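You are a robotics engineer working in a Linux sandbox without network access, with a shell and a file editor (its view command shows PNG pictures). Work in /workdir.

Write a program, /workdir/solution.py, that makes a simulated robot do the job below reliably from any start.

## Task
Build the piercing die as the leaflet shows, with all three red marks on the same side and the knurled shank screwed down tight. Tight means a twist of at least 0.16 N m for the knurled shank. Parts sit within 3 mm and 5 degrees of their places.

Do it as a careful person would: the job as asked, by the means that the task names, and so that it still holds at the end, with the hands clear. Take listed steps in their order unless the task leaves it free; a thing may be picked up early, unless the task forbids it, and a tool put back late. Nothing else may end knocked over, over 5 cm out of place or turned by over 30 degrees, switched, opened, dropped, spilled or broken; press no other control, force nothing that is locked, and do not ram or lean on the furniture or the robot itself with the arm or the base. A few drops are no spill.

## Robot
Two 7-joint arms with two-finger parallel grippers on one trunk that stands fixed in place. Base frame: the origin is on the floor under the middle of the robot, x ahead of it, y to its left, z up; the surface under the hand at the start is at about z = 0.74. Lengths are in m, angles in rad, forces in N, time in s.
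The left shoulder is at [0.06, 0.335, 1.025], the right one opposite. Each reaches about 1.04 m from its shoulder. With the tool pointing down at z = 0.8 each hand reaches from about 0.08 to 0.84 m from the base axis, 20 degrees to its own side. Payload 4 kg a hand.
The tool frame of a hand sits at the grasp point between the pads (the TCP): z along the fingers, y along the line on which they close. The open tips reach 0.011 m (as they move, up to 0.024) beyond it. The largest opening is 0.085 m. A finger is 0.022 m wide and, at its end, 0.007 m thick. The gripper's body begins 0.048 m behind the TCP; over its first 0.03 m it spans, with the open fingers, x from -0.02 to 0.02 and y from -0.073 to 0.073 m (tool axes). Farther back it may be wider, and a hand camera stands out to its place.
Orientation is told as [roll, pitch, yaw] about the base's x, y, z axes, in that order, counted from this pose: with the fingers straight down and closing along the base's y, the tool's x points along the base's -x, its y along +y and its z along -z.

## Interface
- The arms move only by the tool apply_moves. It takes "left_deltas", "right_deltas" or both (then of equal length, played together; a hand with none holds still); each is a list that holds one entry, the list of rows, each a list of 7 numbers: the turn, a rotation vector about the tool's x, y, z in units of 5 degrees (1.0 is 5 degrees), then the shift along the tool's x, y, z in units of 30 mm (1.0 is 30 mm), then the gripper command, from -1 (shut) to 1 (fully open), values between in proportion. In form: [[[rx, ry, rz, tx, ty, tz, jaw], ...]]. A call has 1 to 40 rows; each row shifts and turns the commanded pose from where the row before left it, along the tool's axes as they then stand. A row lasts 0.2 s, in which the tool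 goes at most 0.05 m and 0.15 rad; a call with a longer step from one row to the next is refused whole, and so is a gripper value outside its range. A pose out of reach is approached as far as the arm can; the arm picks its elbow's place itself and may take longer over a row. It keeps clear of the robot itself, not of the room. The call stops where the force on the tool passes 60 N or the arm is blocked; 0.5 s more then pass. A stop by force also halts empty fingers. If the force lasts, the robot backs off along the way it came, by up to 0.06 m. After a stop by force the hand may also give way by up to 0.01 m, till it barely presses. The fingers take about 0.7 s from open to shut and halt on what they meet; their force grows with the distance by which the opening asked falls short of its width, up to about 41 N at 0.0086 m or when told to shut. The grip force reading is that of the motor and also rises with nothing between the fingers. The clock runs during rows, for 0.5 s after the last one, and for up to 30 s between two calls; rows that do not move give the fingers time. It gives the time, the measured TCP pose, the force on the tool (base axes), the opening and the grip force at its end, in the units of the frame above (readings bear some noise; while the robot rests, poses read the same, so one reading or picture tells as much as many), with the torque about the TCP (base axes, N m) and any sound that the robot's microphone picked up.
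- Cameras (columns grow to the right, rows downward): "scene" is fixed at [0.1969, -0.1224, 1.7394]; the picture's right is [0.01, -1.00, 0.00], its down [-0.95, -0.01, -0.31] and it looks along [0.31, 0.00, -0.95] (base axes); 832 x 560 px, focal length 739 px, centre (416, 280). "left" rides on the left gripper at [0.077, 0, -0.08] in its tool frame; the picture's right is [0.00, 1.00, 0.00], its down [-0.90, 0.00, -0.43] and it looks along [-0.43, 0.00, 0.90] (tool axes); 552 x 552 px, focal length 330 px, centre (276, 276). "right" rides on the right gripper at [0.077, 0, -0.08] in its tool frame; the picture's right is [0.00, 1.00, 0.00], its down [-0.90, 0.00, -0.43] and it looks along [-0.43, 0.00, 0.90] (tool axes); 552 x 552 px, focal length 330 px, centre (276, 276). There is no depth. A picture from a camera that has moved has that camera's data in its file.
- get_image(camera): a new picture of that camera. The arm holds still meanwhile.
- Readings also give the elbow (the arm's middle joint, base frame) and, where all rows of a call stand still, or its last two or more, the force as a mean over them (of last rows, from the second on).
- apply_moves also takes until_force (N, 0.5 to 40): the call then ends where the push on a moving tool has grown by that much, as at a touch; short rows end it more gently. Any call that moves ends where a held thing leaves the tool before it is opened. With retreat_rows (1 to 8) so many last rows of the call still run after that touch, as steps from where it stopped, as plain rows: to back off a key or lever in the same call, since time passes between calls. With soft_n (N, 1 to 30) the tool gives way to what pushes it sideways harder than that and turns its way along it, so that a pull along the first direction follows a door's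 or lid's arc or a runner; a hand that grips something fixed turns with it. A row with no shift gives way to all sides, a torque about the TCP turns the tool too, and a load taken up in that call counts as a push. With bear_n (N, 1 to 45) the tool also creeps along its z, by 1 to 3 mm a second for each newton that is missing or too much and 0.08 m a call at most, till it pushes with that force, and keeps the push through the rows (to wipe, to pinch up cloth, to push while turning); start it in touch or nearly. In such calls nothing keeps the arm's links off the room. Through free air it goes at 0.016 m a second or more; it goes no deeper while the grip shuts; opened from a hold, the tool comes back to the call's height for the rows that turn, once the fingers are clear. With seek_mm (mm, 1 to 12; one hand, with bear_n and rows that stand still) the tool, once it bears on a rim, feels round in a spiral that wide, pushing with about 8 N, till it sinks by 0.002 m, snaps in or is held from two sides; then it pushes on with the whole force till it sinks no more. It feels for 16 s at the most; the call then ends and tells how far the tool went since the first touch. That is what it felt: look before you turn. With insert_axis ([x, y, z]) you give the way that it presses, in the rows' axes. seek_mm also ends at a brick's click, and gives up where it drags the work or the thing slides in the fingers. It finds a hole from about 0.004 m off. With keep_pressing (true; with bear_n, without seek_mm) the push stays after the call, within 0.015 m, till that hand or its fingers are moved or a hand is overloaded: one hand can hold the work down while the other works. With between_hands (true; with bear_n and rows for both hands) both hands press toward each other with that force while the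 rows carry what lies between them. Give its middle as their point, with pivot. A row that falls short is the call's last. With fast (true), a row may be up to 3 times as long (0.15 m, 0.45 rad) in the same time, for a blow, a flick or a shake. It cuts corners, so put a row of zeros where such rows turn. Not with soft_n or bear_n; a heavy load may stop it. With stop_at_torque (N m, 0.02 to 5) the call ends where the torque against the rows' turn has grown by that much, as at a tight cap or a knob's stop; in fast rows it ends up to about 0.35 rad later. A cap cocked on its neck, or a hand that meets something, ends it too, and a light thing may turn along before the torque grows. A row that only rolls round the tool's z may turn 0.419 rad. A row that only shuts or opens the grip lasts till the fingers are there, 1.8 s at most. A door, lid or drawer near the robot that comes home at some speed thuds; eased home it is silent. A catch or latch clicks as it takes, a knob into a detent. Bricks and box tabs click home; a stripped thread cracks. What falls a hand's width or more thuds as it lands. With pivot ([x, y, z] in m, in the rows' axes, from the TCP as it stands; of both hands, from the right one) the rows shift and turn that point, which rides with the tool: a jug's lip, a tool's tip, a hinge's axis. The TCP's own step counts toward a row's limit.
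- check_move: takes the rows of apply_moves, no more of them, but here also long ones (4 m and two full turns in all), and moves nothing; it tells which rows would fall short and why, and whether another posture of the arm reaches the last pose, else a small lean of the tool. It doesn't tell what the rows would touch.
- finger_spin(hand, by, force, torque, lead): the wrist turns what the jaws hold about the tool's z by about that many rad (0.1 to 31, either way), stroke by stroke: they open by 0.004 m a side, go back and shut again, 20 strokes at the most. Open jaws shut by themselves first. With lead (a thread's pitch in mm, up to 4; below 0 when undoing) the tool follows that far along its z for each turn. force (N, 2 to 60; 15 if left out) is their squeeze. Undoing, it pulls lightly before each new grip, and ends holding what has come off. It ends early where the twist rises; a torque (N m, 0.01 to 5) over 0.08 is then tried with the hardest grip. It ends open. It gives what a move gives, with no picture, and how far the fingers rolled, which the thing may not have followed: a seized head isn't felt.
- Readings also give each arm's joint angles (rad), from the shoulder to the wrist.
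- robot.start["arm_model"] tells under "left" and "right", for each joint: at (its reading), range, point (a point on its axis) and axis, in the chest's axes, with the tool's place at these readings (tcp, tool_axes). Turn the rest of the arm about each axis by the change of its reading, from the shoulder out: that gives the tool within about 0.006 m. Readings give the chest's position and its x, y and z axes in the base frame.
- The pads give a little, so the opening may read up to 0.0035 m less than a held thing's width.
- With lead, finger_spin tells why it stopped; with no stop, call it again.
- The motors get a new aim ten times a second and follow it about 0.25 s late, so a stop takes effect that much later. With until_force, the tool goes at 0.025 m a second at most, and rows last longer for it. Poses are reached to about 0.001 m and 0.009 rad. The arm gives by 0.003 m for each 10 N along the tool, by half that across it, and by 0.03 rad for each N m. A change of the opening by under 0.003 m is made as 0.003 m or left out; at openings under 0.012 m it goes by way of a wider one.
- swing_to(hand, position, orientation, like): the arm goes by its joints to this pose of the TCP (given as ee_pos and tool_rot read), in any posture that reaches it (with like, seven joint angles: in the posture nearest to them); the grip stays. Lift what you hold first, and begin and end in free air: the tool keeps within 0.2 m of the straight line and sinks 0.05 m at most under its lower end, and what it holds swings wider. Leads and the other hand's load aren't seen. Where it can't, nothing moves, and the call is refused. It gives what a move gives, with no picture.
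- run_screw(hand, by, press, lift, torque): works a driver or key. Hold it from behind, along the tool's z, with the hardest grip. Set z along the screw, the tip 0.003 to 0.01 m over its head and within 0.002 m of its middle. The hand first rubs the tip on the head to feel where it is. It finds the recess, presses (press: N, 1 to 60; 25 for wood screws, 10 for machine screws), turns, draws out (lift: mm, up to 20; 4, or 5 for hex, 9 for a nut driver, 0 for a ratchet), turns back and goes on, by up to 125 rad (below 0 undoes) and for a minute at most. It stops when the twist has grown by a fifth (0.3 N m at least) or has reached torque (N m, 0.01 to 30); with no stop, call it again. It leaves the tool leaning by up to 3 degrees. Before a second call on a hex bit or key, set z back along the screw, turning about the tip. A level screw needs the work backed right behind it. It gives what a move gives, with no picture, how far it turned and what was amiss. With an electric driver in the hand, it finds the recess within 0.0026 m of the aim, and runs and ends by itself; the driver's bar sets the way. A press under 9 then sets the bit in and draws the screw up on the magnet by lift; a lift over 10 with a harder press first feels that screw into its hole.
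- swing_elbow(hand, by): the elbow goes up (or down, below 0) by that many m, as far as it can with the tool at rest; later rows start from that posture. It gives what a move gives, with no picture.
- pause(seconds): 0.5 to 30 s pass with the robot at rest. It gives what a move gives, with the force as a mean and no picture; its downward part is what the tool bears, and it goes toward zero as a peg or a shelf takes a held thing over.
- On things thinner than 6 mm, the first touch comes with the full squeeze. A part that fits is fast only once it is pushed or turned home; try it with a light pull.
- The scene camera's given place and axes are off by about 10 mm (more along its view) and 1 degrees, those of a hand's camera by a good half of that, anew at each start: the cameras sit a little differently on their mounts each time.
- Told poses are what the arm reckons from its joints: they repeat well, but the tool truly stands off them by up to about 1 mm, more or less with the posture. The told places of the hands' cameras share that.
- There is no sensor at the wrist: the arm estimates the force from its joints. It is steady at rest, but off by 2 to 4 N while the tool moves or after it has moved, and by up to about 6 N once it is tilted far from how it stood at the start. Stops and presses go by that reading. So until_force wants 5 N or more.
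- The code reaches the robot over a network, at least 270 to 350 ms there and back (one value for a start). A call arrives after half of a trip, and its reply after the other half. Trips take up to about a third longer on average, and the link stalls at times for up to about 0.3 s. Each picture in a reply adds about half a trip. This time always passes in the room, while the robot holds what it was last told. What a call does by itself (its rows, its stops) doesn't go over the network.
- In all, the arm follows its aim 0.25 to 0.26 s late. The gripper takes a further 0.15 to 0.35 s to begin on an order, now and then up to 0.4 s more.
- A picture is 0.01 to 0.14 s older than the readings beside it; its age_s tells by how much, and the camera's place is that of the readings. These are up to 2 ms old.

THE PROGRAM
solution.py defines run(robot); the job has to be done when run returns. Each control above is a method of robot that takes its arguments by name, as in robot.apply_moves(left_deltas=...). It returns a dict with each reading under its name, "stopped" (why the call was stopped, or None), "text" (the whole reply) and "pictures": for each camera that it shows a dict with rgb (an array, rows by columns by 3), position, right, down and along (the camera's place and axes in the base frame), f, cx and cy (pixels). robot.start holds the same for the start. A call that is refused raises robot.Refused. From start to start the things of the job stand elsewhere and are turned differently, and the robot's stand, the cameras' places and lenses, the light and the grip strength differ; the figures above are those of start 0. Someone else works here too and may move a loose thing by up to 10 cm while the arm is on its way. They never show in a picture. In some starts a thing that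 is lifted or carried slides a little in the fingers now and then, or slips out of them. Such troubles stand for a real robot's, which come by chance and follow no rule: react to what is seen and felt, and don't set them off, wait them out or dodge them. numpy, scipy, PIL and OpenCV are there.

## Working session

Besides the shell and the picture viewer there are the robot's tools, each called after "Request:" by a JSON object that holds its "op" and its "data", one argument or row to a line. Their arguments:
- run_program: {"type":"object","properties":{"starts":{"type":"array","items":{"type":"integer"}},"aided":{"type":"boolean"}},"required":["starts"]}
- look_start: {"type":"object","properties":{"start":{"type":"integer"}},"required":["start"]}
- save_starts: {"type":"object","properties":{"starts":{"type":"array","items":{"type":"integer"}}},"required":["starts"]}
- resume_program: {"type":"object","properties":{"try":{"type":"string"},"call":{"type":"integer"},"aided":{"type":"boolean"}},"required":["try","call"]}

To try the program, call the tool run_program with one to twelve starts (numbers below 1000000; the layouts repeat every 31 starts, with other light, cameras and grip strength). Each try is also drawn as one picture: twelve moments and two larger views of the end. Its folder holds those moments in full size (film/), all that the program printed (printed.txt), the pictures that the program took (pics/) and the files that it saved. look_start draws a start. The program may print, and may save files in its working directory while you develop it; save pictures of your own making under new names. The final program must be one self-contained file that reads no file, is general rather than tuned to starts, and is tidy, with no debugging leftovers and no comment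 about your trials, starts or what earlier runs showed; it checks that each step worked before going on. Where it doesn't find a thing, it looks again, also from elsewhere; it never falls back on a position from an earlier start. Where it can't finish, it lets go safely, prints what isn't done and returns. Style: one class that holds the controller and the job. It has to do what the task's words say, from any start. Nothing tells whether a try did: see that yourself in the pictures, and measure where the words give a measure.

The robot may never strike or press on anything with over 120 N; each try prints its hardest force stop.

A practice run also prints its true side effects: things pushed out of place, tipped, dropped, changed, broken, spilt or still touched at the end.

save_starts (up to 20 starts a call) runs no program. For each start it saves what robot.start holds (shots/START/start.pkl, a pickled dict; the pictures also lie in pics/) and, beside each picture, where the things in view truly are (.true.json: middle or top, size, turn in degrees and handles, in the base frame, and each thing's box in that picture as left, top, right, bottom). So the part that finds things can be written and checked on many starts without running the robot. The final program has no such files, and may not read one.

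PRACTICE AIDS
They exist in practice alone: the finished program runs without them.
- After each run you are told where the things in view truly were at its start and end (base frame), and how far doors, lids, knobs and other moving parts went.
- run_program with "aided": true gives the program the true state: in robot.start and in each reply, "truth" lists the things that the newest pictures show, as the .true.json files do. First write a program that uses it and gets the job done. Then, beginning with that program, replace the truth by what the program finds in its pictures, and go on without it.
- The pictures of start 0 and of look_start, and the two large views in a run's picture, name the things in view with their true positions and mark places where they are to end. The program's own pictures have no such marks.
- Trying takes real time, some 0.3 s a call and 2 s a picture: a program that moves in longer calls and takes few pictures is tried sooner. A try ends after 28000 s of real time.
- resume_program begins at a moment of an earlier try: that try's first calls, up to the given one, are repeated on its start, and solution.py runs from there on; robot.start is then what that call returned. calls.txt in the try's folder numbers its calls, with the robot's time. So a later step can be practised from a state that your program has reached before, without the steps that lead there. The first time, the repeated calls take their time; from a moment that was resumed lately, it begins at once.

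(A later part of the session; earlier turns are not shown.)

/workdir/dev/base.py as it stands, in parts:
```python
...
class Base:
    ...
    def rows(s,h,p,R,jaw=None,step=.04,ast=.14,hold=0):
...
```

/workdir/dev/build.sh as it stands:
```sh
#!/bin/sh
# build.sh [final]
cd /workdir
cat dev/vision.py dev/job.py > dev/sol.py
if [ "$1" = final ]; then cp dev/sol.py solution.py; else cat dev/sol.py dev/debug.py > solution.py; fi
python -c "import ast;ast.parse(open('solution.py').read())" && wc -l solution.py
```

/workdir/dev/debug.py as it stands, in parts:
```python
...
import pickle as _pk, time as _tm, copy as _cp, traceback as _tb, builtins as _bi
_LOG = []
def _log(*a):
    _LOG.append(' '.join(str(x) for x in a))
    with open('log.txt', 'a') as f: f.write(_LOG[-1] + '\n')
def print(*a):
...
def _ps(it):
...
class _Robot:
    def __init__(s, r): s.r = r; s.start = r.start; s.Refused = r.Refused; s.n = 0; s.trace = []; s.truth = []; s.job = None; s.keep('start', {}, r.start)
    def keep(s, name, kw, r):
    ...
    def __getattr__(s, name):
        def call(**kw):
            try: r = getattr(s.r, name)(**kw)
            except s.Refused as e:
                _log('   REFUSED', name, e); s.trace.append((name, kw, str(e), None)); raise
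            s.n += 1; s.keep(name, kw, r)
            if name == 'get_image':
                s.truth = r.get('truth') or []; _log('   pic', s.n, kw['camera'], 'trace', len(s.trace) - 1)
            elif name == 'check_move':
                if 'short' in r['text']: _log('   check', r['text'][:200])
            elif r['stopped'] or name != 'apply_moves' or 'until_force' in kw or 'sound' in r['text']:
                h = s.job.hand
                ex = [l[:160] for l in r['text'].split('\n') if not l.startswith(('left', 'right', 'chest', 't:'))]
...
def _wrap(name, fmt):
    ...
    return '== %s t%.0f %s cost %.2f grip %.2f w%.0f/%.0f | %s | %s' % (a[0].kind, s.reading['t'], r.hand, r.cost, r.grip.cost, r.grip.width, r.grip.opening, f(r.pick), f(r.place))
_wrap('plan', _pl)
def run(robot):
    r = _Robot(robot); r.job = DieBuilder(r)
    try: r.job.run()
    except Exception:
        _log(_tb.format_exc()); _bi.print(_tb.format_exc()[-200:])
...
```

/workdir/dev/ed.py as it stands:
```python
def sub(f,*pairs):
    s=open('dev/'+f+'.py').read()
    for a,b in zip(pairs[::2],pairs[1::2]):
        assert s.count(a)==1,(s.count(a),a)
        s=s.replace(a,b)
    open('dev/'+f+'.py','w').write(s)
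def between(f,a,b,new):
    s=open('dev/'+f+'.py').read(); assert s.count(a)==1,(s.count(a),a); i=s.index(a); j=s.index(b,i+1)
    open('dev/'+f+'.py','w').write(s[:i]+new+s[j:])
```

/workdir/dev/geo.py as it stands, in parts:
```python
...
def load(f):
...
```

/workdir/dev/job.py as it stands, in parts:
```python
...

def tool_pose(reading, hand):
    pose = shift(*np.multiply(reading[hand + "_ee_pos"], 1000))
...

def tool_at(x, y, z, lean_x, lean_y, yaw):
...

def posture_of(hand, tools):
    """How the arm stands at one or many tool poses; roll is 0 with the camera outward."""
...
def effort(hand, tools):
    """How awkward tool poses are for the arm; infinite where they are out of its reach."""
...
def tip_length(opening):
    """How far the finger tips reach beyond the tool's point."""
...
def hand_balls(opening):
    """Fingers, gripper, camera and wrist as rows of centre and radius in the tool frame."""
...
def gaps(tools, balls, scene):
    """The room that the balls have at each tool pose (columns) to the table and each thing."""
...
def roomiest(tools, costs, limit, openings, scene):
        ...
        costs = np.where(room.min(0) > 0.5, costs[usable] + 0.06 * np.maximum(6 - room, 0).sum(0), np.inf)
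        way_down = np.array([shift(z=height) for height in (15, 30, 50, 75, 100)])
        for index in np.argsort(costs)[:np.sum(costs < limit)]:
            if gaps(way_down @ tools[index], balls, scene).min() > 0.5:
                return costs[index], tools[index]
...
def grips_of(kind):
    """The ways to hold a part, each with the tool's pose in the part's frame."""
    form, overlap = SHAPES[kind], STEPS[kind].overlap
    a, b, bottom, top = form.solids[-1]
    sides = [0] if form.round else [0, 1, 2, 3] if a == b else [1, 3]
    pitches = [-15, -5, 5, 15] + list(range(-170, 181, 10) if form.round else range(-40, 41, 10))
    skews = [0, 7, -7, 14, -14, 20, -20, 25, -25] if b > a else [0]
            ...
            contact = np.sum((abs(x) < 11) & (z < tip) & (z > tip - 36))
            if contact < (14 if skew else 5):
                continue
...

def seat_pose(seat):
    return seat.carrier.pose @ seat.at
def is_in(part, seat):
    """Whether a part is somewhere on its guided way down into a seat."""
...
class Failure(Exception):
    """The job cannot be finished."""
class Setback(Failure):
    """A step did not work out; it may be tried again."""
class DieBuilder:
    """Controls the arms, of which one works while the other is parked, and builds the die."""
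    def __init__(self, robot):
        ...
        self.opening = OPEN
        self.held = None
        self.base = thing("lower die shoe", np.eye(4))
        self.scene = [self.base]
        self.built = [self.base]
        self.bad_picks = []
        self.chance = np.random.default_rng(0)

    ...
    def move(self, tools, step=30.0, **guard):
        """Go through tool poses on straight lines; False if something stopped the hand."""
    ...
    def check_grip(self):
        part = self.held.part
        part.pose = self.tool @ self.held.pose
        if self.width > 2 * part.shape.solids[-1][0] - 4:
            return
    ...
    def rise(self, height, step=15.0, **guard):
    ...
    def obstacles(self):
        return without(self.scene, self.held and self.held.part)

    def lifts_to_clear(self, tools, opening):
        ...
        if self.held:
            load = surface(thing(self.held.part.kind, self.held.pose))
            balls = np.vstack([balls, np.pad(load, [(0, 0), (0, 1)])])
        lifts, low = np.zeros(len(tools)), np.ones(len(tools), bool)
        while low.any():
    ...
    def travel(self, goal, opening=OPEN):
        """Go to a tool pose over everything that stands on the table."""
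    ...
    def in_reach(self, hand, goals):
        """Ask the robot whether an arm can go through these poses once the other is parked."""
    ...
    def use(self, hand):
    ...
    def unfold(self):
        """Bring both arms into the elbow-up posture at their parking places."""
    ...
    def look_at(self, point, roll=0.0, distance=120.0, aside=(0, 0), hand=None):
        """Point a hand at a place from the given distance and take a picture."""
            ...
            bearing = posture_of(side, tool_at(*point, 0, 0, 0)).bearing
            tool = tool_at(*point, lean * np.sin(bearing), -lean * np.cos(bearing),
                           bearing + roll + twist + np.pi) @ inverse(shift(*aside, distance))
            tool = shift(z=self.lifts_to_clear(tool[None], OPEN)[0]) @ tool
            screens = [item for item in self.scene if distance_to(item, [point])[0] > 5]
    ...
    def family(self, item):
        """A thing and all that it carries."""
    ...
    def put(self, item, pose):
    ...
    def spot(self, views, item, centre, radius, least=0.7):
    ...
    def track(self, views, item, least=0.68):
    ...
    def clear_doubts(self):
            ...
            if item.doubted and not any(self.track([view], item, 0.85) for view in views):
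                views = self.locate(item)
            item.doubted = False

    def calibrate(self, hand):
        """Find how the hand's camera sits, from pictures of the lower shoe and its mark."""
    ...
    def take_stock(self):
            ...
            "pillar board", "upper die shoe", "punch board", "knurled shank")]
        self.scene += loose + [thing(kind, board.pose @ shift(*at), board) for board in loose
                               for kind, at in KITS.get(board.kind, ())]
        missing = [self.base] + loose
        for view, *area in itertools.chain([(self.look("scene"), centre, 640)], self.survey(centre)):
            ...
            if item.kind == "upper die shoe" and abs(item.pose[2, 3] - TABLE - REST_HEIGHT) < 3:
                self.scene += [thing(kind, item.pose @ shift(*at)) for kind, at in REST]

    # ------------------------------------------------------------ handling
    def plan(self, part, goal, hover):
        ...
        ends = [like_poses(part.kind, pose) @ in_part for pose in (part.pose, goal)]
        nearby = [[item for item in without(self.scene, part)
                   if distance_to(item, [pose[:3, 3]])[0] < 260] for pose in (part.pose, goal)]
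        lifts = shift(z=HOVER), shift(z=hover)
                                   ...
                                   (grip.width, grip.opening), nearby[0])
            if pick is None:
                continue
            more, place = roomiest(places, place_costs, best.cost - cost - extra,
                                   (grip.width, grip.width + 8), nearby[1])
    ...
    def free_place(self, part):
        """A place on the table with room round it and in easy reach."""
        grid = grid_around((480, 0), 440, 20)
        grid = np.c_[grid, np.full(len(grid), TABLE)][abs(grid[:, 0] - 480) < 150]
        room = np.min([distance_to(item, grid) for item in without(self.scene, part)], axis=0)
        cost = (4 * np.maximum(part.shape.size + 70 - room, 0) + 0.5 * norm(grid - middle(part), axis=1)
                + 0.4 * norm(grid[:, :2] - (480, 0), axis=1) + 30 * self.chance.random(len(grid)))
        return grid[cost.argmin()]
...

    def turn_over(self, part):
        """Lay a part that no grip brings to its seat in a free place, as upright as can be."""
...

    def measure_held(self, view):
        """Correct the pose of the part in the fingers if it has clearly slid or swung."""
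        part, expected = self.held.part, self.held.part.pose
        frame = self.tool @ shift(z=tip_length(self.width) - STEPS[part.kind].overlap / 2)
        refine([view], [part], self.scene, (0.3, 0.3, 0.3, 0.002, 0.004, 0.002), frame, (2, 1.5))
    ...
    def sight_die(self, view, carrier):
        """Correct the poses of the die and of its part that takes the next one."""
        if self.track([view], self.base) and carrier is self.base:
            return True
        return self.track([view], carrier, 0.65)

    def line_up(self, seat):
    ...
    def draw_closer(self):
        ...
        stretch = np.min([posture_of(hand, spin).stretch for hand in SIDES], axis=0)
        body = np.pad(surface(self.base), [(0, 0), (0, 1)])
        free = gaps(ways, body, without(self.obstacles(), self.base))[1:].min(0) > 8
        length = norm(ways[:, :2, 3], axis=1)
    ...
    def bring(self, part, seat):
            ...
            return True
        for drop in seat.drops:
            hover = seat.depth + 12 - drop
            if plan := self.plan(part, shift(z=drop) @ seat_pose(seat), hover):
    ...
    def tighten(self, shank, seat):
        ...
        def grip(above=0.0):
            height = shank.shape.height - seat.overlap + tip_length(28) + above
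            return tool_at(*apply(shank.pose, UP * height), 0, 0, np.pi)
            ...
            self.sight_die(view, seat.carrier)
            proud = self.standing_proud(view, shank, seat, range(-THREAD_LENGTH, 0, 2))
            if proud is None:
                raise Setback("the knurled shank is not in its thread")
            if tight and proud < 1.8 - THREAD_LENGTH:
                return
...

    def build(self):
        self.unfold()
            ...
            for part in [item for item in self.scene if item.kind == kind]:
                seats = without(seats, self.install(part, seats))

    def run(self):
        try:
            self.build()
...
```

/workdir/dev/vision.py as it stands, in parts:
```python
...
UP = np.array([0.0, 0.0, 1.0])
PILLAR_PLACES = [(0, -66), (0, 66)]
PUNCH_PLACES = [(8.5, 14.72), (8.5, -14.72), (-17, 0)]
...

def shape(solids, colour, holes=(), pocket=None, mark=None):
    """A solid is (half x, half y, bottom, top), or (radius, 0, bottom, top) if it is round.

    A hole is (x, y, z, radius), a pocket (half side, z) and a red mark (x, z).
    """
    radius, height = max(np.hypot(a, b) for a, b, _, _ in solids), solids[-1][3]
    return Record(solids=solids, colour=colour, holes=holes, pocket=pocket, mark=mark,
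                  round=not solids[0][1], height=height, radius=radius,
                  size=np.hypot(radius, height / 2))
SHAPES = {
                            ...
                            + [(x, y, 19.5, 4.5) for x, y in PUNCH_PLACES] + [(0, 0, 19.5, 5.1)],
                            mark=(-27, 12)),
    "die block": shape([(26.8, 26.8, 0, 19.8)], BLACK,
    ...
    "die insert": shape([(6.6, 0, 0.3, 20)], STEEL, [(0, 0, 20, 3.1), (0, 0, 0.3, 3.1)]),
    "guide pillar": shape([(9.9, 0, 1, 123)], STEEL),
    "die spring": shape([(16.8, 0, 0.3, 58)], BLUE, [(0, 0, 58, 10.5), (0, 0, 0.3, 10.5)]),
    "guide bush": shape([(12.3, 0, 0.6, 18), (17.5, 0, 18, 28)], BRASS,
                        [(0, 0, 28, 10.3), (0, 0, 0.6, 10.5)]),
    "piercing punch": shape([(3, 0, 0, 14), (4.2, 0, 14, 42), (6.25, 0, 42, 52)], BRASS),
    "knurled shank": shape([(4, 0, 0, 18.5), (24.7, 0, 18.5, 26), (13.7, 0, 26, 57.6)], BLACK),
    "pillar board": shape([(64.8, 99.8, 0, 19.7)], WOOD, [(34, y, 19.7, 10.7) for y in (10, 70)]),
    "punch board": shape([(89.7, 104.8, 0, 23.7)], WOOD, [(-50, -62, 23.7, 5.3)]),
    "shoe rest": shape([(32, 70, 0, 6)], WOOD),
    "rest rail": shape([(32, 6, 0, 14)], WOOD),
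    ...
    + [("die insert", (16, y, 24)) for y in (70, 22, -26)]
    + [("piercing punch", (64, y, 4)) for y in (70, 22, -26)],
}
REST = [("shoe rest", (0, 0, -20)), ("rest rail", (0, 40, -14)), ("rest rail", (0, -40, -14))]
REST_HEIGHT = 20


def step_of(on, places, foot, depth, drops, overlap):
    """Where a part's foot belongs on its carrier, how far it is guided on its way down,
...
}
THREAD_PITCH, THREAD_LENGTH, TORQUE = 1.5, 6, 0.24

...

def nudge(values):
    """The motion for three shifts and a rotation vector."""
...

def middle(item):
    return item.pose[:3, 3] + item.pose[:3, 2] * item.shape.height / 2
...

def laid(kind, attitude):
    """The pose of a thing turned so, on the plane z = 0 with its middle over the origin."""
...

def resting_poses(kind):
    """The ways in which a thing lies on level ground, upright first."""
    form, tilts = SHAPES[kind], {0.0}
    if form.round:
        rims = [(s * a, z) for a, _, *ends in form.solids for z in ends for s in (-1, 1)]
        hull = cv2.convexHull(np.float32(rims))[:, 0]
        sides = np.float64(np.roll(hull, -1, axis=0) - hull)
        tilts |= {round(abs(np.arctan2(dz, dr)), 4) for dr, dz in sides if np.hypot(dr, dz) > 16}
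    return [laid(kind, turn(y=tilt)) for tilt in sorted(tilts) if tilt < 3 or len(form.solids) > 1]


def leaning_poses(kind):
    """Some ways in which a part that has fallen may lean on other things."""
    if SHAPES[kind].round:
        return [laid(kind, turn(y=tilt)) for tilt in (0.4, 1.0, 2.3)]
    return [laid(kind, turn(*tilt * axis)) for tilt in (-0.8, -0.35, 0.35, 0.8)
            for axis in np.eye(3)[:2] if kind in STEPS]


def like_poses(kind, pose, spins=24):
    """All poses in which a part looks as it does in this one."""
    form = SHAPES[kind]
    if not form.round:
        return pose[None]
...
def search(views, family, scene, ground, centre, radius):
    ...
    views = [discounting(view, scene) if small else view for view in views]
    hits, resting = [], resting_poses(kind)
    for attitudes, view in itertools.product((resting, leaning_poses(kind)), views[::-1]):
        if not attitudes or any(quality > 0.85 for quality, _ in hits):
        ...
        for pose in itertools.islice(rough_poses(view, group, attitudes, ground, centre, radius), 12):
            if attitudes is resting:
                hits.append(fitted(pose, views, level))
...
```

View /workdir/dev/a.png

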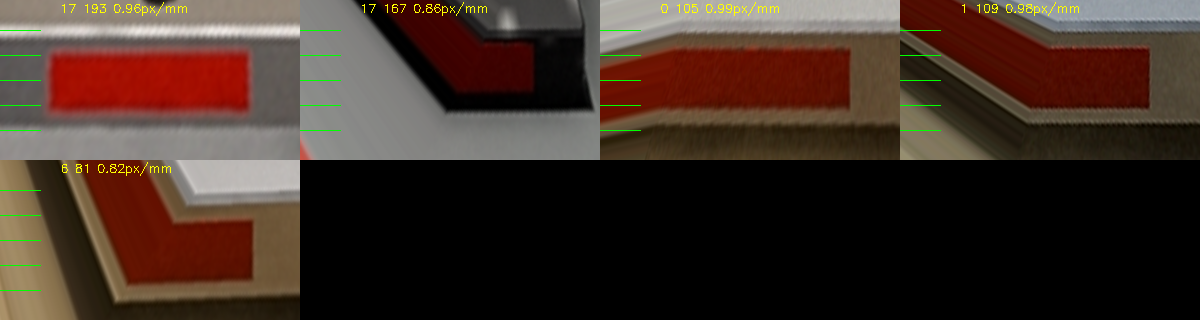

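```bash
cd /workdir && cp dev/job.py dev/job_v2.py && cp dev/vision.py dev/vision_v2.py && cat > dev/e.py <<'E'
from ed import *
between('vision','def resting_poses(kind):','def like_poses','''def resting_poses(kind):
    """The ways in which a thing lies on level ground, upright first."""
    form, tilts = SHAPES[kind], {0.0}
    if not form.round:
        sides = [turn(*tilt * axis) for axis in np.eye(3)[:2] for tilt in (np.pi / 2, -np.pi / 2)]
        return [laid(kind, attitude) for attitude in [turn()] + sides * (kind in STEPS)]
    rims = [(s * a, z) for a, _, *ends in form.solids for z in ends for s in (-1, 1)]
    hull = cv2.convexHull(np.float32(rims))[:, 0]
    sides = np.float64(np.roll(hull, -1, axis=0) - hull)
    tilts |= {round(abs(np.arctan2(dz, dr)), 4) for dr, dz in sides if np.hypot(dr, dz) > 16}
    return [laid(kind, turn(y=tilt)) for tilt in sorted(tilts) if tilt < 3 or len(form.solids) > 1]


def fallen_poses(kind):
    """The usual ways for a thing to lie, and the rarer ones: on edge or leaning on something."""
    resting = resting_poses(kind)
    if SHAPES[kind].round:
        return resting, [laid(kind, turn(y=tilt)) for tilt in (0.4, 1.0, 2.3)]
    return resting[:1], resting[1::2] + [laid(kind, turn(*tilt * axis)) for axis in np.eye(3)[:2]
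                                         for tilt in (-1.2, -0.8, -0.35, 0.35, 0.8) if kind in STEPS]


''')
sub('vision','''    hits, resting = [], resting_poses(kind)
    for attitudes, view in itertools.product((resting, leaning_poses(kind)), views[::-1]):''','''    hits, (usual, rare) = [], fallen_poses(kind)
    for attitudes, view in itertools.product((usual, rare), views[::-1]):''',
'if attitudes is resting:','if attitudes is usual:',
'''REST = [("shoe rest", (0, 0, -20)), ("rest rail", (0, 40, -14)), ("rest rail", (0, -40, -14))]
''','',
'''for y in (70, 22, -26)],
}''','''for y in (70, 22, -26)],
    "shoe rest": [("rest rail", (0, y, 6)) for y in (-40, 40)],
}''',
'''def laid(kind''','''def surface_balls(item):
    return np.pad(surface(item), [(0, 0), (0, 1)])


def laid(kind''')
sub('job',
'''    form, overlap = SHAPES[kind], STEPS[kind].overlap
    a, b, bottom, top = form.solids[-1]
''','''    form, overlap = SHAPES[kind], SHAPES[kind].overlap
    a, b, bottom, top = form.solids[-1]
''',
'''list(range(-170, 181, 10) if form.round else range(-40, 41, 10))''','''list(range(-170, 181, 10))''',
'STEPS[part.kind].overlap / 2','part.shape.overlap / 2','seat.overlap','shank.shape.overlap',
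'if contact < (14 if skew else 5):','if contact < (14 if skew else min(5, overlap - 1)):',
'''            load = surface(thing(self.held.part.kind, self.held.pose))
            balls = np.vstack([balls, np.pad(load, [(0, 0), (0, 1)])])
''','''            balls = np.vstack([balls, surface_balls(thing(self.held.part.kind, self.held.pose))])
''',
'''        body = np.pad(surface(self.base), [(0, 0), (0, 1)])
        free = gaps(ways, body, without''','''        free = gaps(ways, surface_balls(self.base), without''',
'''        if self.track([view], self.base) and carrier is self.base:
            return True
        return self.track([view], carrier, 0.65)
''','''        seen = self.track([view], self.base)
        return (carrier is not self.base and self.track([view], carrier, 0.65)) or seen
''',
'range(-THREAD_LENGTH, 0, 2))','range(-THREAD_LENGTH, 1, 2))','proud < 1.8 - THREAD_LENGTH','proud < -THREAD_LENGTH / 2',
'''        self.held = None
        part.pose[2, 3] += TABLE + 40 - middle(part)[2]
''','''        self.held = None
        self.bad_picks.clear()
        part.pose[2, 3] += TABLE + 40 - middle(part)[2]
        self.falls.append(middle(part))
''',
'''        self.bad_picks = []
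''','''        self.rest = self.rest_home = None
        self.bad_picks, self.falls = [], []
''',
'''        self.scene += loose + [thing(kind, board.pose @ shift(*at), board) for board in loose
                               for kind, at in KITS.get(board.kind, ())]
''','''        self.scene += loose + [part for item in loose for part in kit_on(item)]
''',
'''                self.scene += [thing(kind, item.pose @ shift(*at)) for kind, at in REST]
''','''                self.rest_home = item.pose @ shift(z=-REST_HEIGHT)
                self.rest = thing("shoe rest", self.rest_home)
                self.scene += [self.rest] + kit_on(self.rest)
''',
'''                views = self.locate(item)
''','''                views = self.locate(item)
                if self.rest and norm(middle(self.rest) - middle(item)) < 150:
                    self.spot(views, self.rest, middle(self.rest), 100)
''',
'''            if pick is None:
                continue
''','''            if pick is None or gaps(WAY_DOWN @ pick, hand_balls(grip.opening), [part])[1].min() < 0.5:
                continue
''',
'''        way_down = np.array([shift(z=height) for height in (15, 30, 50, 75, 100)])
''','','gaps(way_down @','gaps(WAY_DOWN @',
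'''def tool_pose(reading''','''WAY_DOWN = shifts(UP, (5, 10, 18, 30, 50, 75, 100))


def tool_pose(reading''',
'''def posture_of(hand''','''def tool_leaning(hand, point, lean, yaw):
    """The tool at a point, leaning toward its shoulder."""
    bearing = posture_of(hand, tool_at(*point, 0, 0, 0)).bearing
    return tool_at(*point, lean * np.sin(bearing), -lean * np.cos(bearing), yaw)


def posture_of(hand''',
'''            tool = tool_at(*point, lean * np.sin(bearing), -lean * np.cos(bearing),
                           bearing + roll + twist + np.pi) @ inverse(shift(*aside, distance))
''','''            tool = tool_leaning(side, point, lean, bearing + roll + twist + np.pi)
            tool = tool @ inverse(shift(*aside, distance))
''',
'''def seat_pose(seat''','''def shoves(part, scene):
    """Ways to push a part toward open ground with shut fingers, best first: (hand, start, end)."""
    balls, body, lengths = hand_balls(0), surface_balls(part), np.arange(0, 150, 5)
    headings = []
    for heading in np.arange(72) * np.pi / 36:
        way, across = turn(z=heading)[:3, :2].T
        room = gaps(shifts(way, lengths), body, scene)[1:].min(0)
        cost = (0.1 * lengths - np.minimum(room, 30) + 5 * way @ part.pose[:3, 2]
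                + 0.15 * norm(middle(part) + np.outer(lengths, way) - EASY_PLACE, axis=1))
        cost[(np.minimum.accumulate(room) < min(room[0], 0) - 1) | (lengths < 25)] = np.inf
        if cost.min() < np.inf:
            headings.append((cost.min(), heading, lengths[cost.argmin()], way, across))
    for _, heading, length, way, across in sorted(headings):
        options = []
        for hand, lean, twist, aside, depth in itertools.product(
                SIDES, (0, 0.25, 0.5, 0.8, -0.2), np.arange(4) * np.pi / 2, (0, 5, -5, 9, -9), (11, 7)):
            tip = np.r_[middle(part)[:2], body[:, 2].max() - depth] + aside * across
            tool = tool_leaning(hand, tip, lean, heading + twist) @ shift(z=-tip_length(0))
            cost = effort(hand, shifts(way, (-part.shape.size, length)) @ tool).max()
            options.append((cost + 0.1 * (abs(aside) - depth), hand, tool))
        for cost, hand, tool in sorted(options, key=lambda option: option[0]):
            if cost == np.inf:
                break
            backward = shifts(-way, lengths) @ tool
            touching = np.flatnonzero(gaps(backward, balls, [part])[1] < 1.5)
            if len(touching):
                start = shift(*-5 * way) @ backward[touching[-1]]
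                path = shifts(way, range(0, length + 6, 5)) @ start
                if (gaps(WAY_DOWN @ start, balls, scene + [part]).min() > 0.5
                        and gaps(path, balls, scene).min() > 0.5):
                    yield hand, start, path[-1]
                    break


def seat_pose(seat''',
'''        grid = grid_around((480, 0), 440, 20)
        grid = np.c_[grid, np.full(len(grid), TABLE)][abs(grid[:, 0] - 480) < 150]
''','''        grid = grid_around(EASY_PLACE, 440, 20)
        grid = np.c_[grid, np.full(len(grid), TABLE)][abs(grid[:, 0] - EASY_PLACE[0]) < 150]
''','norm(grid[:, :2] - (480, 0), axis=1)','norm(grid - EASY_PLACE, axis=1)',
'''                seats = without(seats, self.install(part, seats))
''','''                seats = without(seats, self.install(part, seats))
        if self.rest and any(norm(fall - self.rest_home[:3, 3]) < 200 for fall in self.falls):
            self.put_back(self.rest, self.rest_home)
''',
'''    def build(self):''','''    def put_back(self, item, home):
        """Return a thing that a falling part may have knocked out of its place."""
        for _ in range(5):
            with suppress(Setback):
                if self.held:
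                    self.lay_aside()
                self.locate(item)
                if abs(wrapped(yaw_of(item.pose) - yaw_of(home))) > np.pi / 2:
                    home = home @ turn(z=np.pi)
                if is_near(item.pose, home, 35, 0.35):
                    return
                goal = shift(*15 * unit(EASY_PLACE - home[:3, 3])) @ home
                if plan := self.plan(item, goal, 20):
                    self.take(item, plan)
                    self.set_down(plan.place)
        raise Failure(f"the {item.kind} could not be put back")

    def build(self):''',
'''        for drop in seat.drops:
            hover''','''        if len(self.bad_picks) > 3 and not is_in(part, seat):
            self.shove(part)
            return False
        for drop in seat.drops:
            hover''',
'''        return without(self.scene, self.held and self.held.part)''','''        return without(self.scene, *self.family(self.held.part)) if self.held else self.scene''',
'''        part.pose = self.tool @ self.held.pose
        if self.width''','''        self.put(part, self.tool @ self.held.pose)
        if self.width''',
'''        nearby = [[item for item in without(self.scene, part)
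''','''        nearby = [[item for item in without(self.scene, *self.family(part))
''')
between('job','    def turn_over(self, part):','    def measure_held','''    def shove(self, part):
        """Push a part that the fingers cannot get round to where they can."""
        part.doubted, part.carrier = True, None
        self.bad_picks.clear()
        for hand, start, end in shoves(part, without(self.scene, part)):
            if self.in_reach(hand, [shift(z=HOVER) @ start, start, end]):
                self.use(hand)
                self.travel(shift(z=HOVER) @ start, 0.0)
                if self.move([start], step=5, until_force=10):
                    self.move([end], step=5, until_force=15)
                    self.move([shift(*8 * unit((start - end)[:3, 3])) @ self.aim], step=4)
                self.rise(HOVER)
                return
        raise Setback(f"the fingers have no room at the {part.kind}")

    def turn_over(self, part):
        """Lay a part that no grip brings to its seat in a free place, as upright as can be."""
        place = self.free_place(part)
        poses = resting_poses(part.kind) if self.plan(part, part.pose, 0) else []
        for pose, yaw in itertools.product(poses, (0, 0.9, -0.9, 1.8, -1.8, 3.1)):
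            if part.shape.round and abs(pose[2, 2]) > 0.999 and (yaw or part.shape.solids[0][0] < 5):
                continue
            if plan := self.plan(part, shift(*place) @ turn(z=yaw + np.pi * part.shape.round) @ pose, 20):
                self.take(part, plan)
                self.set_down(plan.place)
                self.bad_picks.clear()
                return
        self.shove(part)

''')
sub('vision','''def nudge(values''','''def shifts(way, lengths):
    return np.array([shift(*way * length) for length in lengths])


def nudge(values''',
'''def middle(item''','''def kit_on(carrier):
    return [thing(kind, carrier.pose @ shift(*at), carrier) for kind, at in KITS.get(carrier.kind, ())]


def middle(item''',
'''PILLAR_PLACES = [''','''EASY_PLACE = np.array([480.0, 0.0, TABLE])
PILLAR_PLACES = [''',
'def shape(solids, colour, holes=(), pocket=None, mark=None):','def shape(solids, colour, holes=(), pocket=None, mark=None, overlap=12):',
'''a red mark (x, z).
''','''a red mark (x, z).
    The fingers reach over the thing's top by the overlap.
''','''                  round=not solids[0][1], height''','''                  overlap=overlap, round=not solids[0][1], height''',
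'mark=(-27, 12)),','mark=(-27, 10), overlap=20),',
'1, 123)], STEEL)','1, 123)], STEEL, overlap=28)',
'(0, 0, 0.3, 10.5)]),\n    "guide bush"','(0, 0, 0.3, 10.5)],\n                        overlap=20),\n    "guide bush"',
'(0, 0, 0.6, 10.5)]),','(0, 0, 0.6, 10.5)], overlap=13),',
'42, 52)], BRASS),','42, 52)], BRASS, overlap=14),',
'57.6)], BLACK),','57.6)], BLACK,\n                           overlap=22),',
'0, 6)], WOOD),','0, 6)], WOOD, overlap=4.5),')
between('vision','def step_of(','THREAD_PITCH, THREAD','''def step_of(on, places, foot, depth, drops):
    """Where a part's foot belongs on its carrier, how far it is guided on its way down,
    and how much of that it may slide by itself."""
    return Record(on=on, places=places, foot=foot, depth=depth, drops=drops)


# The leaflet's steps in their order.
STEPS = {
    "die block": step_of("lower die shoe", [(0, 0)], 22, 6, [0]),
    "die insert": step_of("die block", PUNCH_PLACES, 0, 20, [13, 16]),
    "guide pillar": step_of("lower die shoe", PILLAR_PLACES, 6, 22, [0]),
    "die spring": step_of("guide pillar", [(0, 0)], 22, 102, [0, 25]),
    "upper die shoe": step_of("lower die shoe", [(0, 0)], 86, 44, [0]),
    "guide bush": step_of("guide pillar", [(0, 0)], 82, 42, [5, 14, 24]),
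    "piercing punch": step_of("upper die shoe", PUNCH_PLACES, -22, 42, [6, 20]),
    "knurled shank": step_of("upper die shoe", [(0, 0)], 18, 2, [0]),
}
''')
E
python dev/e.py && dev/build.sh && cat > dev/t12.py <<'E'
from tv import *
j,v=at('009_start17',199); j.falls=[]
up=j.scene[2]; print(middle(up),tilt_of(up.pose))
t=time.time(); print(j.plan(up,up.pose,0),time.time()-t)
for r in (0,1):
  t=time.time()
  for hand,a,b in itertools.islice(shoves(up,[x for x in without(j.scene,up) if r or 'rest' not in x.kind]),3):
    print(hand,np.round(a[:3,3]),np.round(b[:3,3]),vars(posture_of(hand,b)),time.time()-t)
E
python dev/t12.py
```

```text
1584 solution.py
[730.05951435  13.26435657 765.20352809] 0.7492124236942016
None 0.12559771537780762
right [696.  18. 807.] [739.   7. 807.] {'stretch': np.float64(688.6766973476426), 'bearing': np.float64(0.46451256247726014), 'bend': np.float64(1.0245914616117973), 'roll': np.float64(0.8444843765263506), 'lean': np.float64(0.2500000000000002)} 0.3218057155609131
left [696.   8. 807.] [739.  20. 807.] {'stretch': np.float64(677.210125936116), 'bearing': np.float64(-0.4331132526850216), 'bend': np.float64(0.9766148799142251), 'roll': np.float64(-0.8758836863185291), 'lean': np.float64(0.2500000000000002)} 0.41214418411254883
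left [695.  21. 807.] [739.  13. 807.] {'stretch': np.float64(680.1923355515946), 'bearing': np.float64(-0.4416575838474101), 'bend': np.float64(0.9885876528476311), 'roll': np.float64(-1.3036716681510205), 'lean': np.float64(0.2500000000000002)} 0.499889612197876
left [716. 120. 803.] [718.  91. 803.] {'stretch': np.float64(630.7198425602961), 'bearing': np.float64(-0.3443702448098346), 'bend': np.float64(0.8128397496486641), 'roll': np.float64(0.4316367074164753), 'lean': np.float64(0.2500000000000002)} 0.35185909271240234
right [707. -93. 803.] [712. -63. 803.] {'stretch': np.float64(634.6497692299258), 'bearing': np.float64(0.3846614187511165), 'bend': np.float64(0.8245608226874387), 'roll': np.float64(-0.5591943439581724), 'lean': np.float64(0.2500000000000002)} 0.4274611473083496
left [734. 120. 803.] [731.  91. 803.] {'stretch': np.float64(642.9477130427505), 'bearing': np.float64(-0.33745421584537627), 'bend': np.float64(0.8510323513079442), 'roll': np.float64(0.2501877532508696), 'lean': np.float64(0.2500000000000002)} 0.5065805912017822
```

```bash
cd /workdir && cat > dev/e.py <<'E'
from ed import *
sub('debug','''        def call(**kw):
''','''        def call(**kw):
            j = s.job
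            if _DROPS and name == 'apply_moves' and j.held and len(kw) == 1 and not s.busy and j.held.part.kind in _DROPS:
                (key, (rows,)), = kw.items(); p = j.held.part
                if len(rows) > 7 and getattr(p, 'dropped', 0) < _DROPS[p.kind]:
                    p.dropped = getattr(p, 'dropped', 0) + 1; k = int(s.rng.integers(1, len(rows))); s.busy = True
                    _log('DROP', p.kind, k, len(rows)); jaw = 2 * min(j.width + 14, OPEN) / OPEN - 1
                    call(**{key: [rows[:max(k - 2, 0)] + [r[:6] + [jaw] for r in rows[max(k - 2, 0):k + 1]][:3] + [[0.] * 6 + [jaw]] * min(3, 39 - k)]})
                    r = dict(call(**{key: [[[0.] * 6 + [-1.]]]})); r['stopped'] = 'dropped'; s.busy = False
                    return r
''','s.job = None;','s.job = None; s.busy = False; s.rng = np.random.default_rng(int(r.start["pictures"]["scene"]["rgb"].sum()));',
"_wrap('plan', _pl)","""_wrap('plan', _pl)
_shove = DieBuilder.shove
def _sh(s, p):
    _log('SHOVE', p.kind, _ps(p)); return _shove(s, p)
DieBuilder.shove = _sh""",
'''    try: r.job.run()''','''    try: _main(r.job)''','_LOG = []\n','_LOG = []\n_DROPS = {}\ndef _main(j): j.run()\n')
E
python dev/e.py
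cat > dev/build.sh <<'E'
#!/bin/sh
# build.sh [final | extra-file]
cd /workdir
cat dev/vision.py dev/job.py > dev/sol.py
if [ "$1" = final ]; then cp dev/sol.py solution.py; else cat dev/sol.py dev/debug.py $1 > solution.py; fi
python -c "import ast;ast.parse(open('solution.py').read())" && wc -l solution.py
E
cat > dev/x1.py <<'E'
_DROPS = {k: 1 for k in STEPS}
def _main(j):
    if abs(j.reading['left_ee_pos'][0] - .5285) > .001 or abs(j.reading['left_ee_pos'][1] - .1257) > .001: return j.run()
    _DROPS.clear(); j.unfold(); j.take_stock()
    for kind in ('upper die shoe', 'die block'):
        p = [t for t in j.scene if t.kind == kind][0]; place = j.free_place(p)
        for att in (np.pi / 2, np.pi):
            for yaw in (0, 3.1, .9, -.9, 1.8, -1.8):
                if plan := j.plan(p, shift(*place) @ turn(z=yaw) @ laid(kind, turn(x=att)), 20): break
            j.take(p, plan); j.set_down(plan.place); j.bad_picks.clear()
            for roll in (0, 2.3): j.look_at(middle(p), roll, 90, (-30, 0))
E
dev/build.sh dev/x1.py; python - <<'E'
import pickle
print([pickle.load(open(f'/workdir/shots/{s}/start.pkl','rb'))['left_ee_pos'] for s in (0,2,3)])
E
```

```text
1610 solution.py
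[[0.5285, 0.1257, 1.0245], [0.4633, 0.5794, 1.0709], [0.5071, 0.1954, 0.986]]
```

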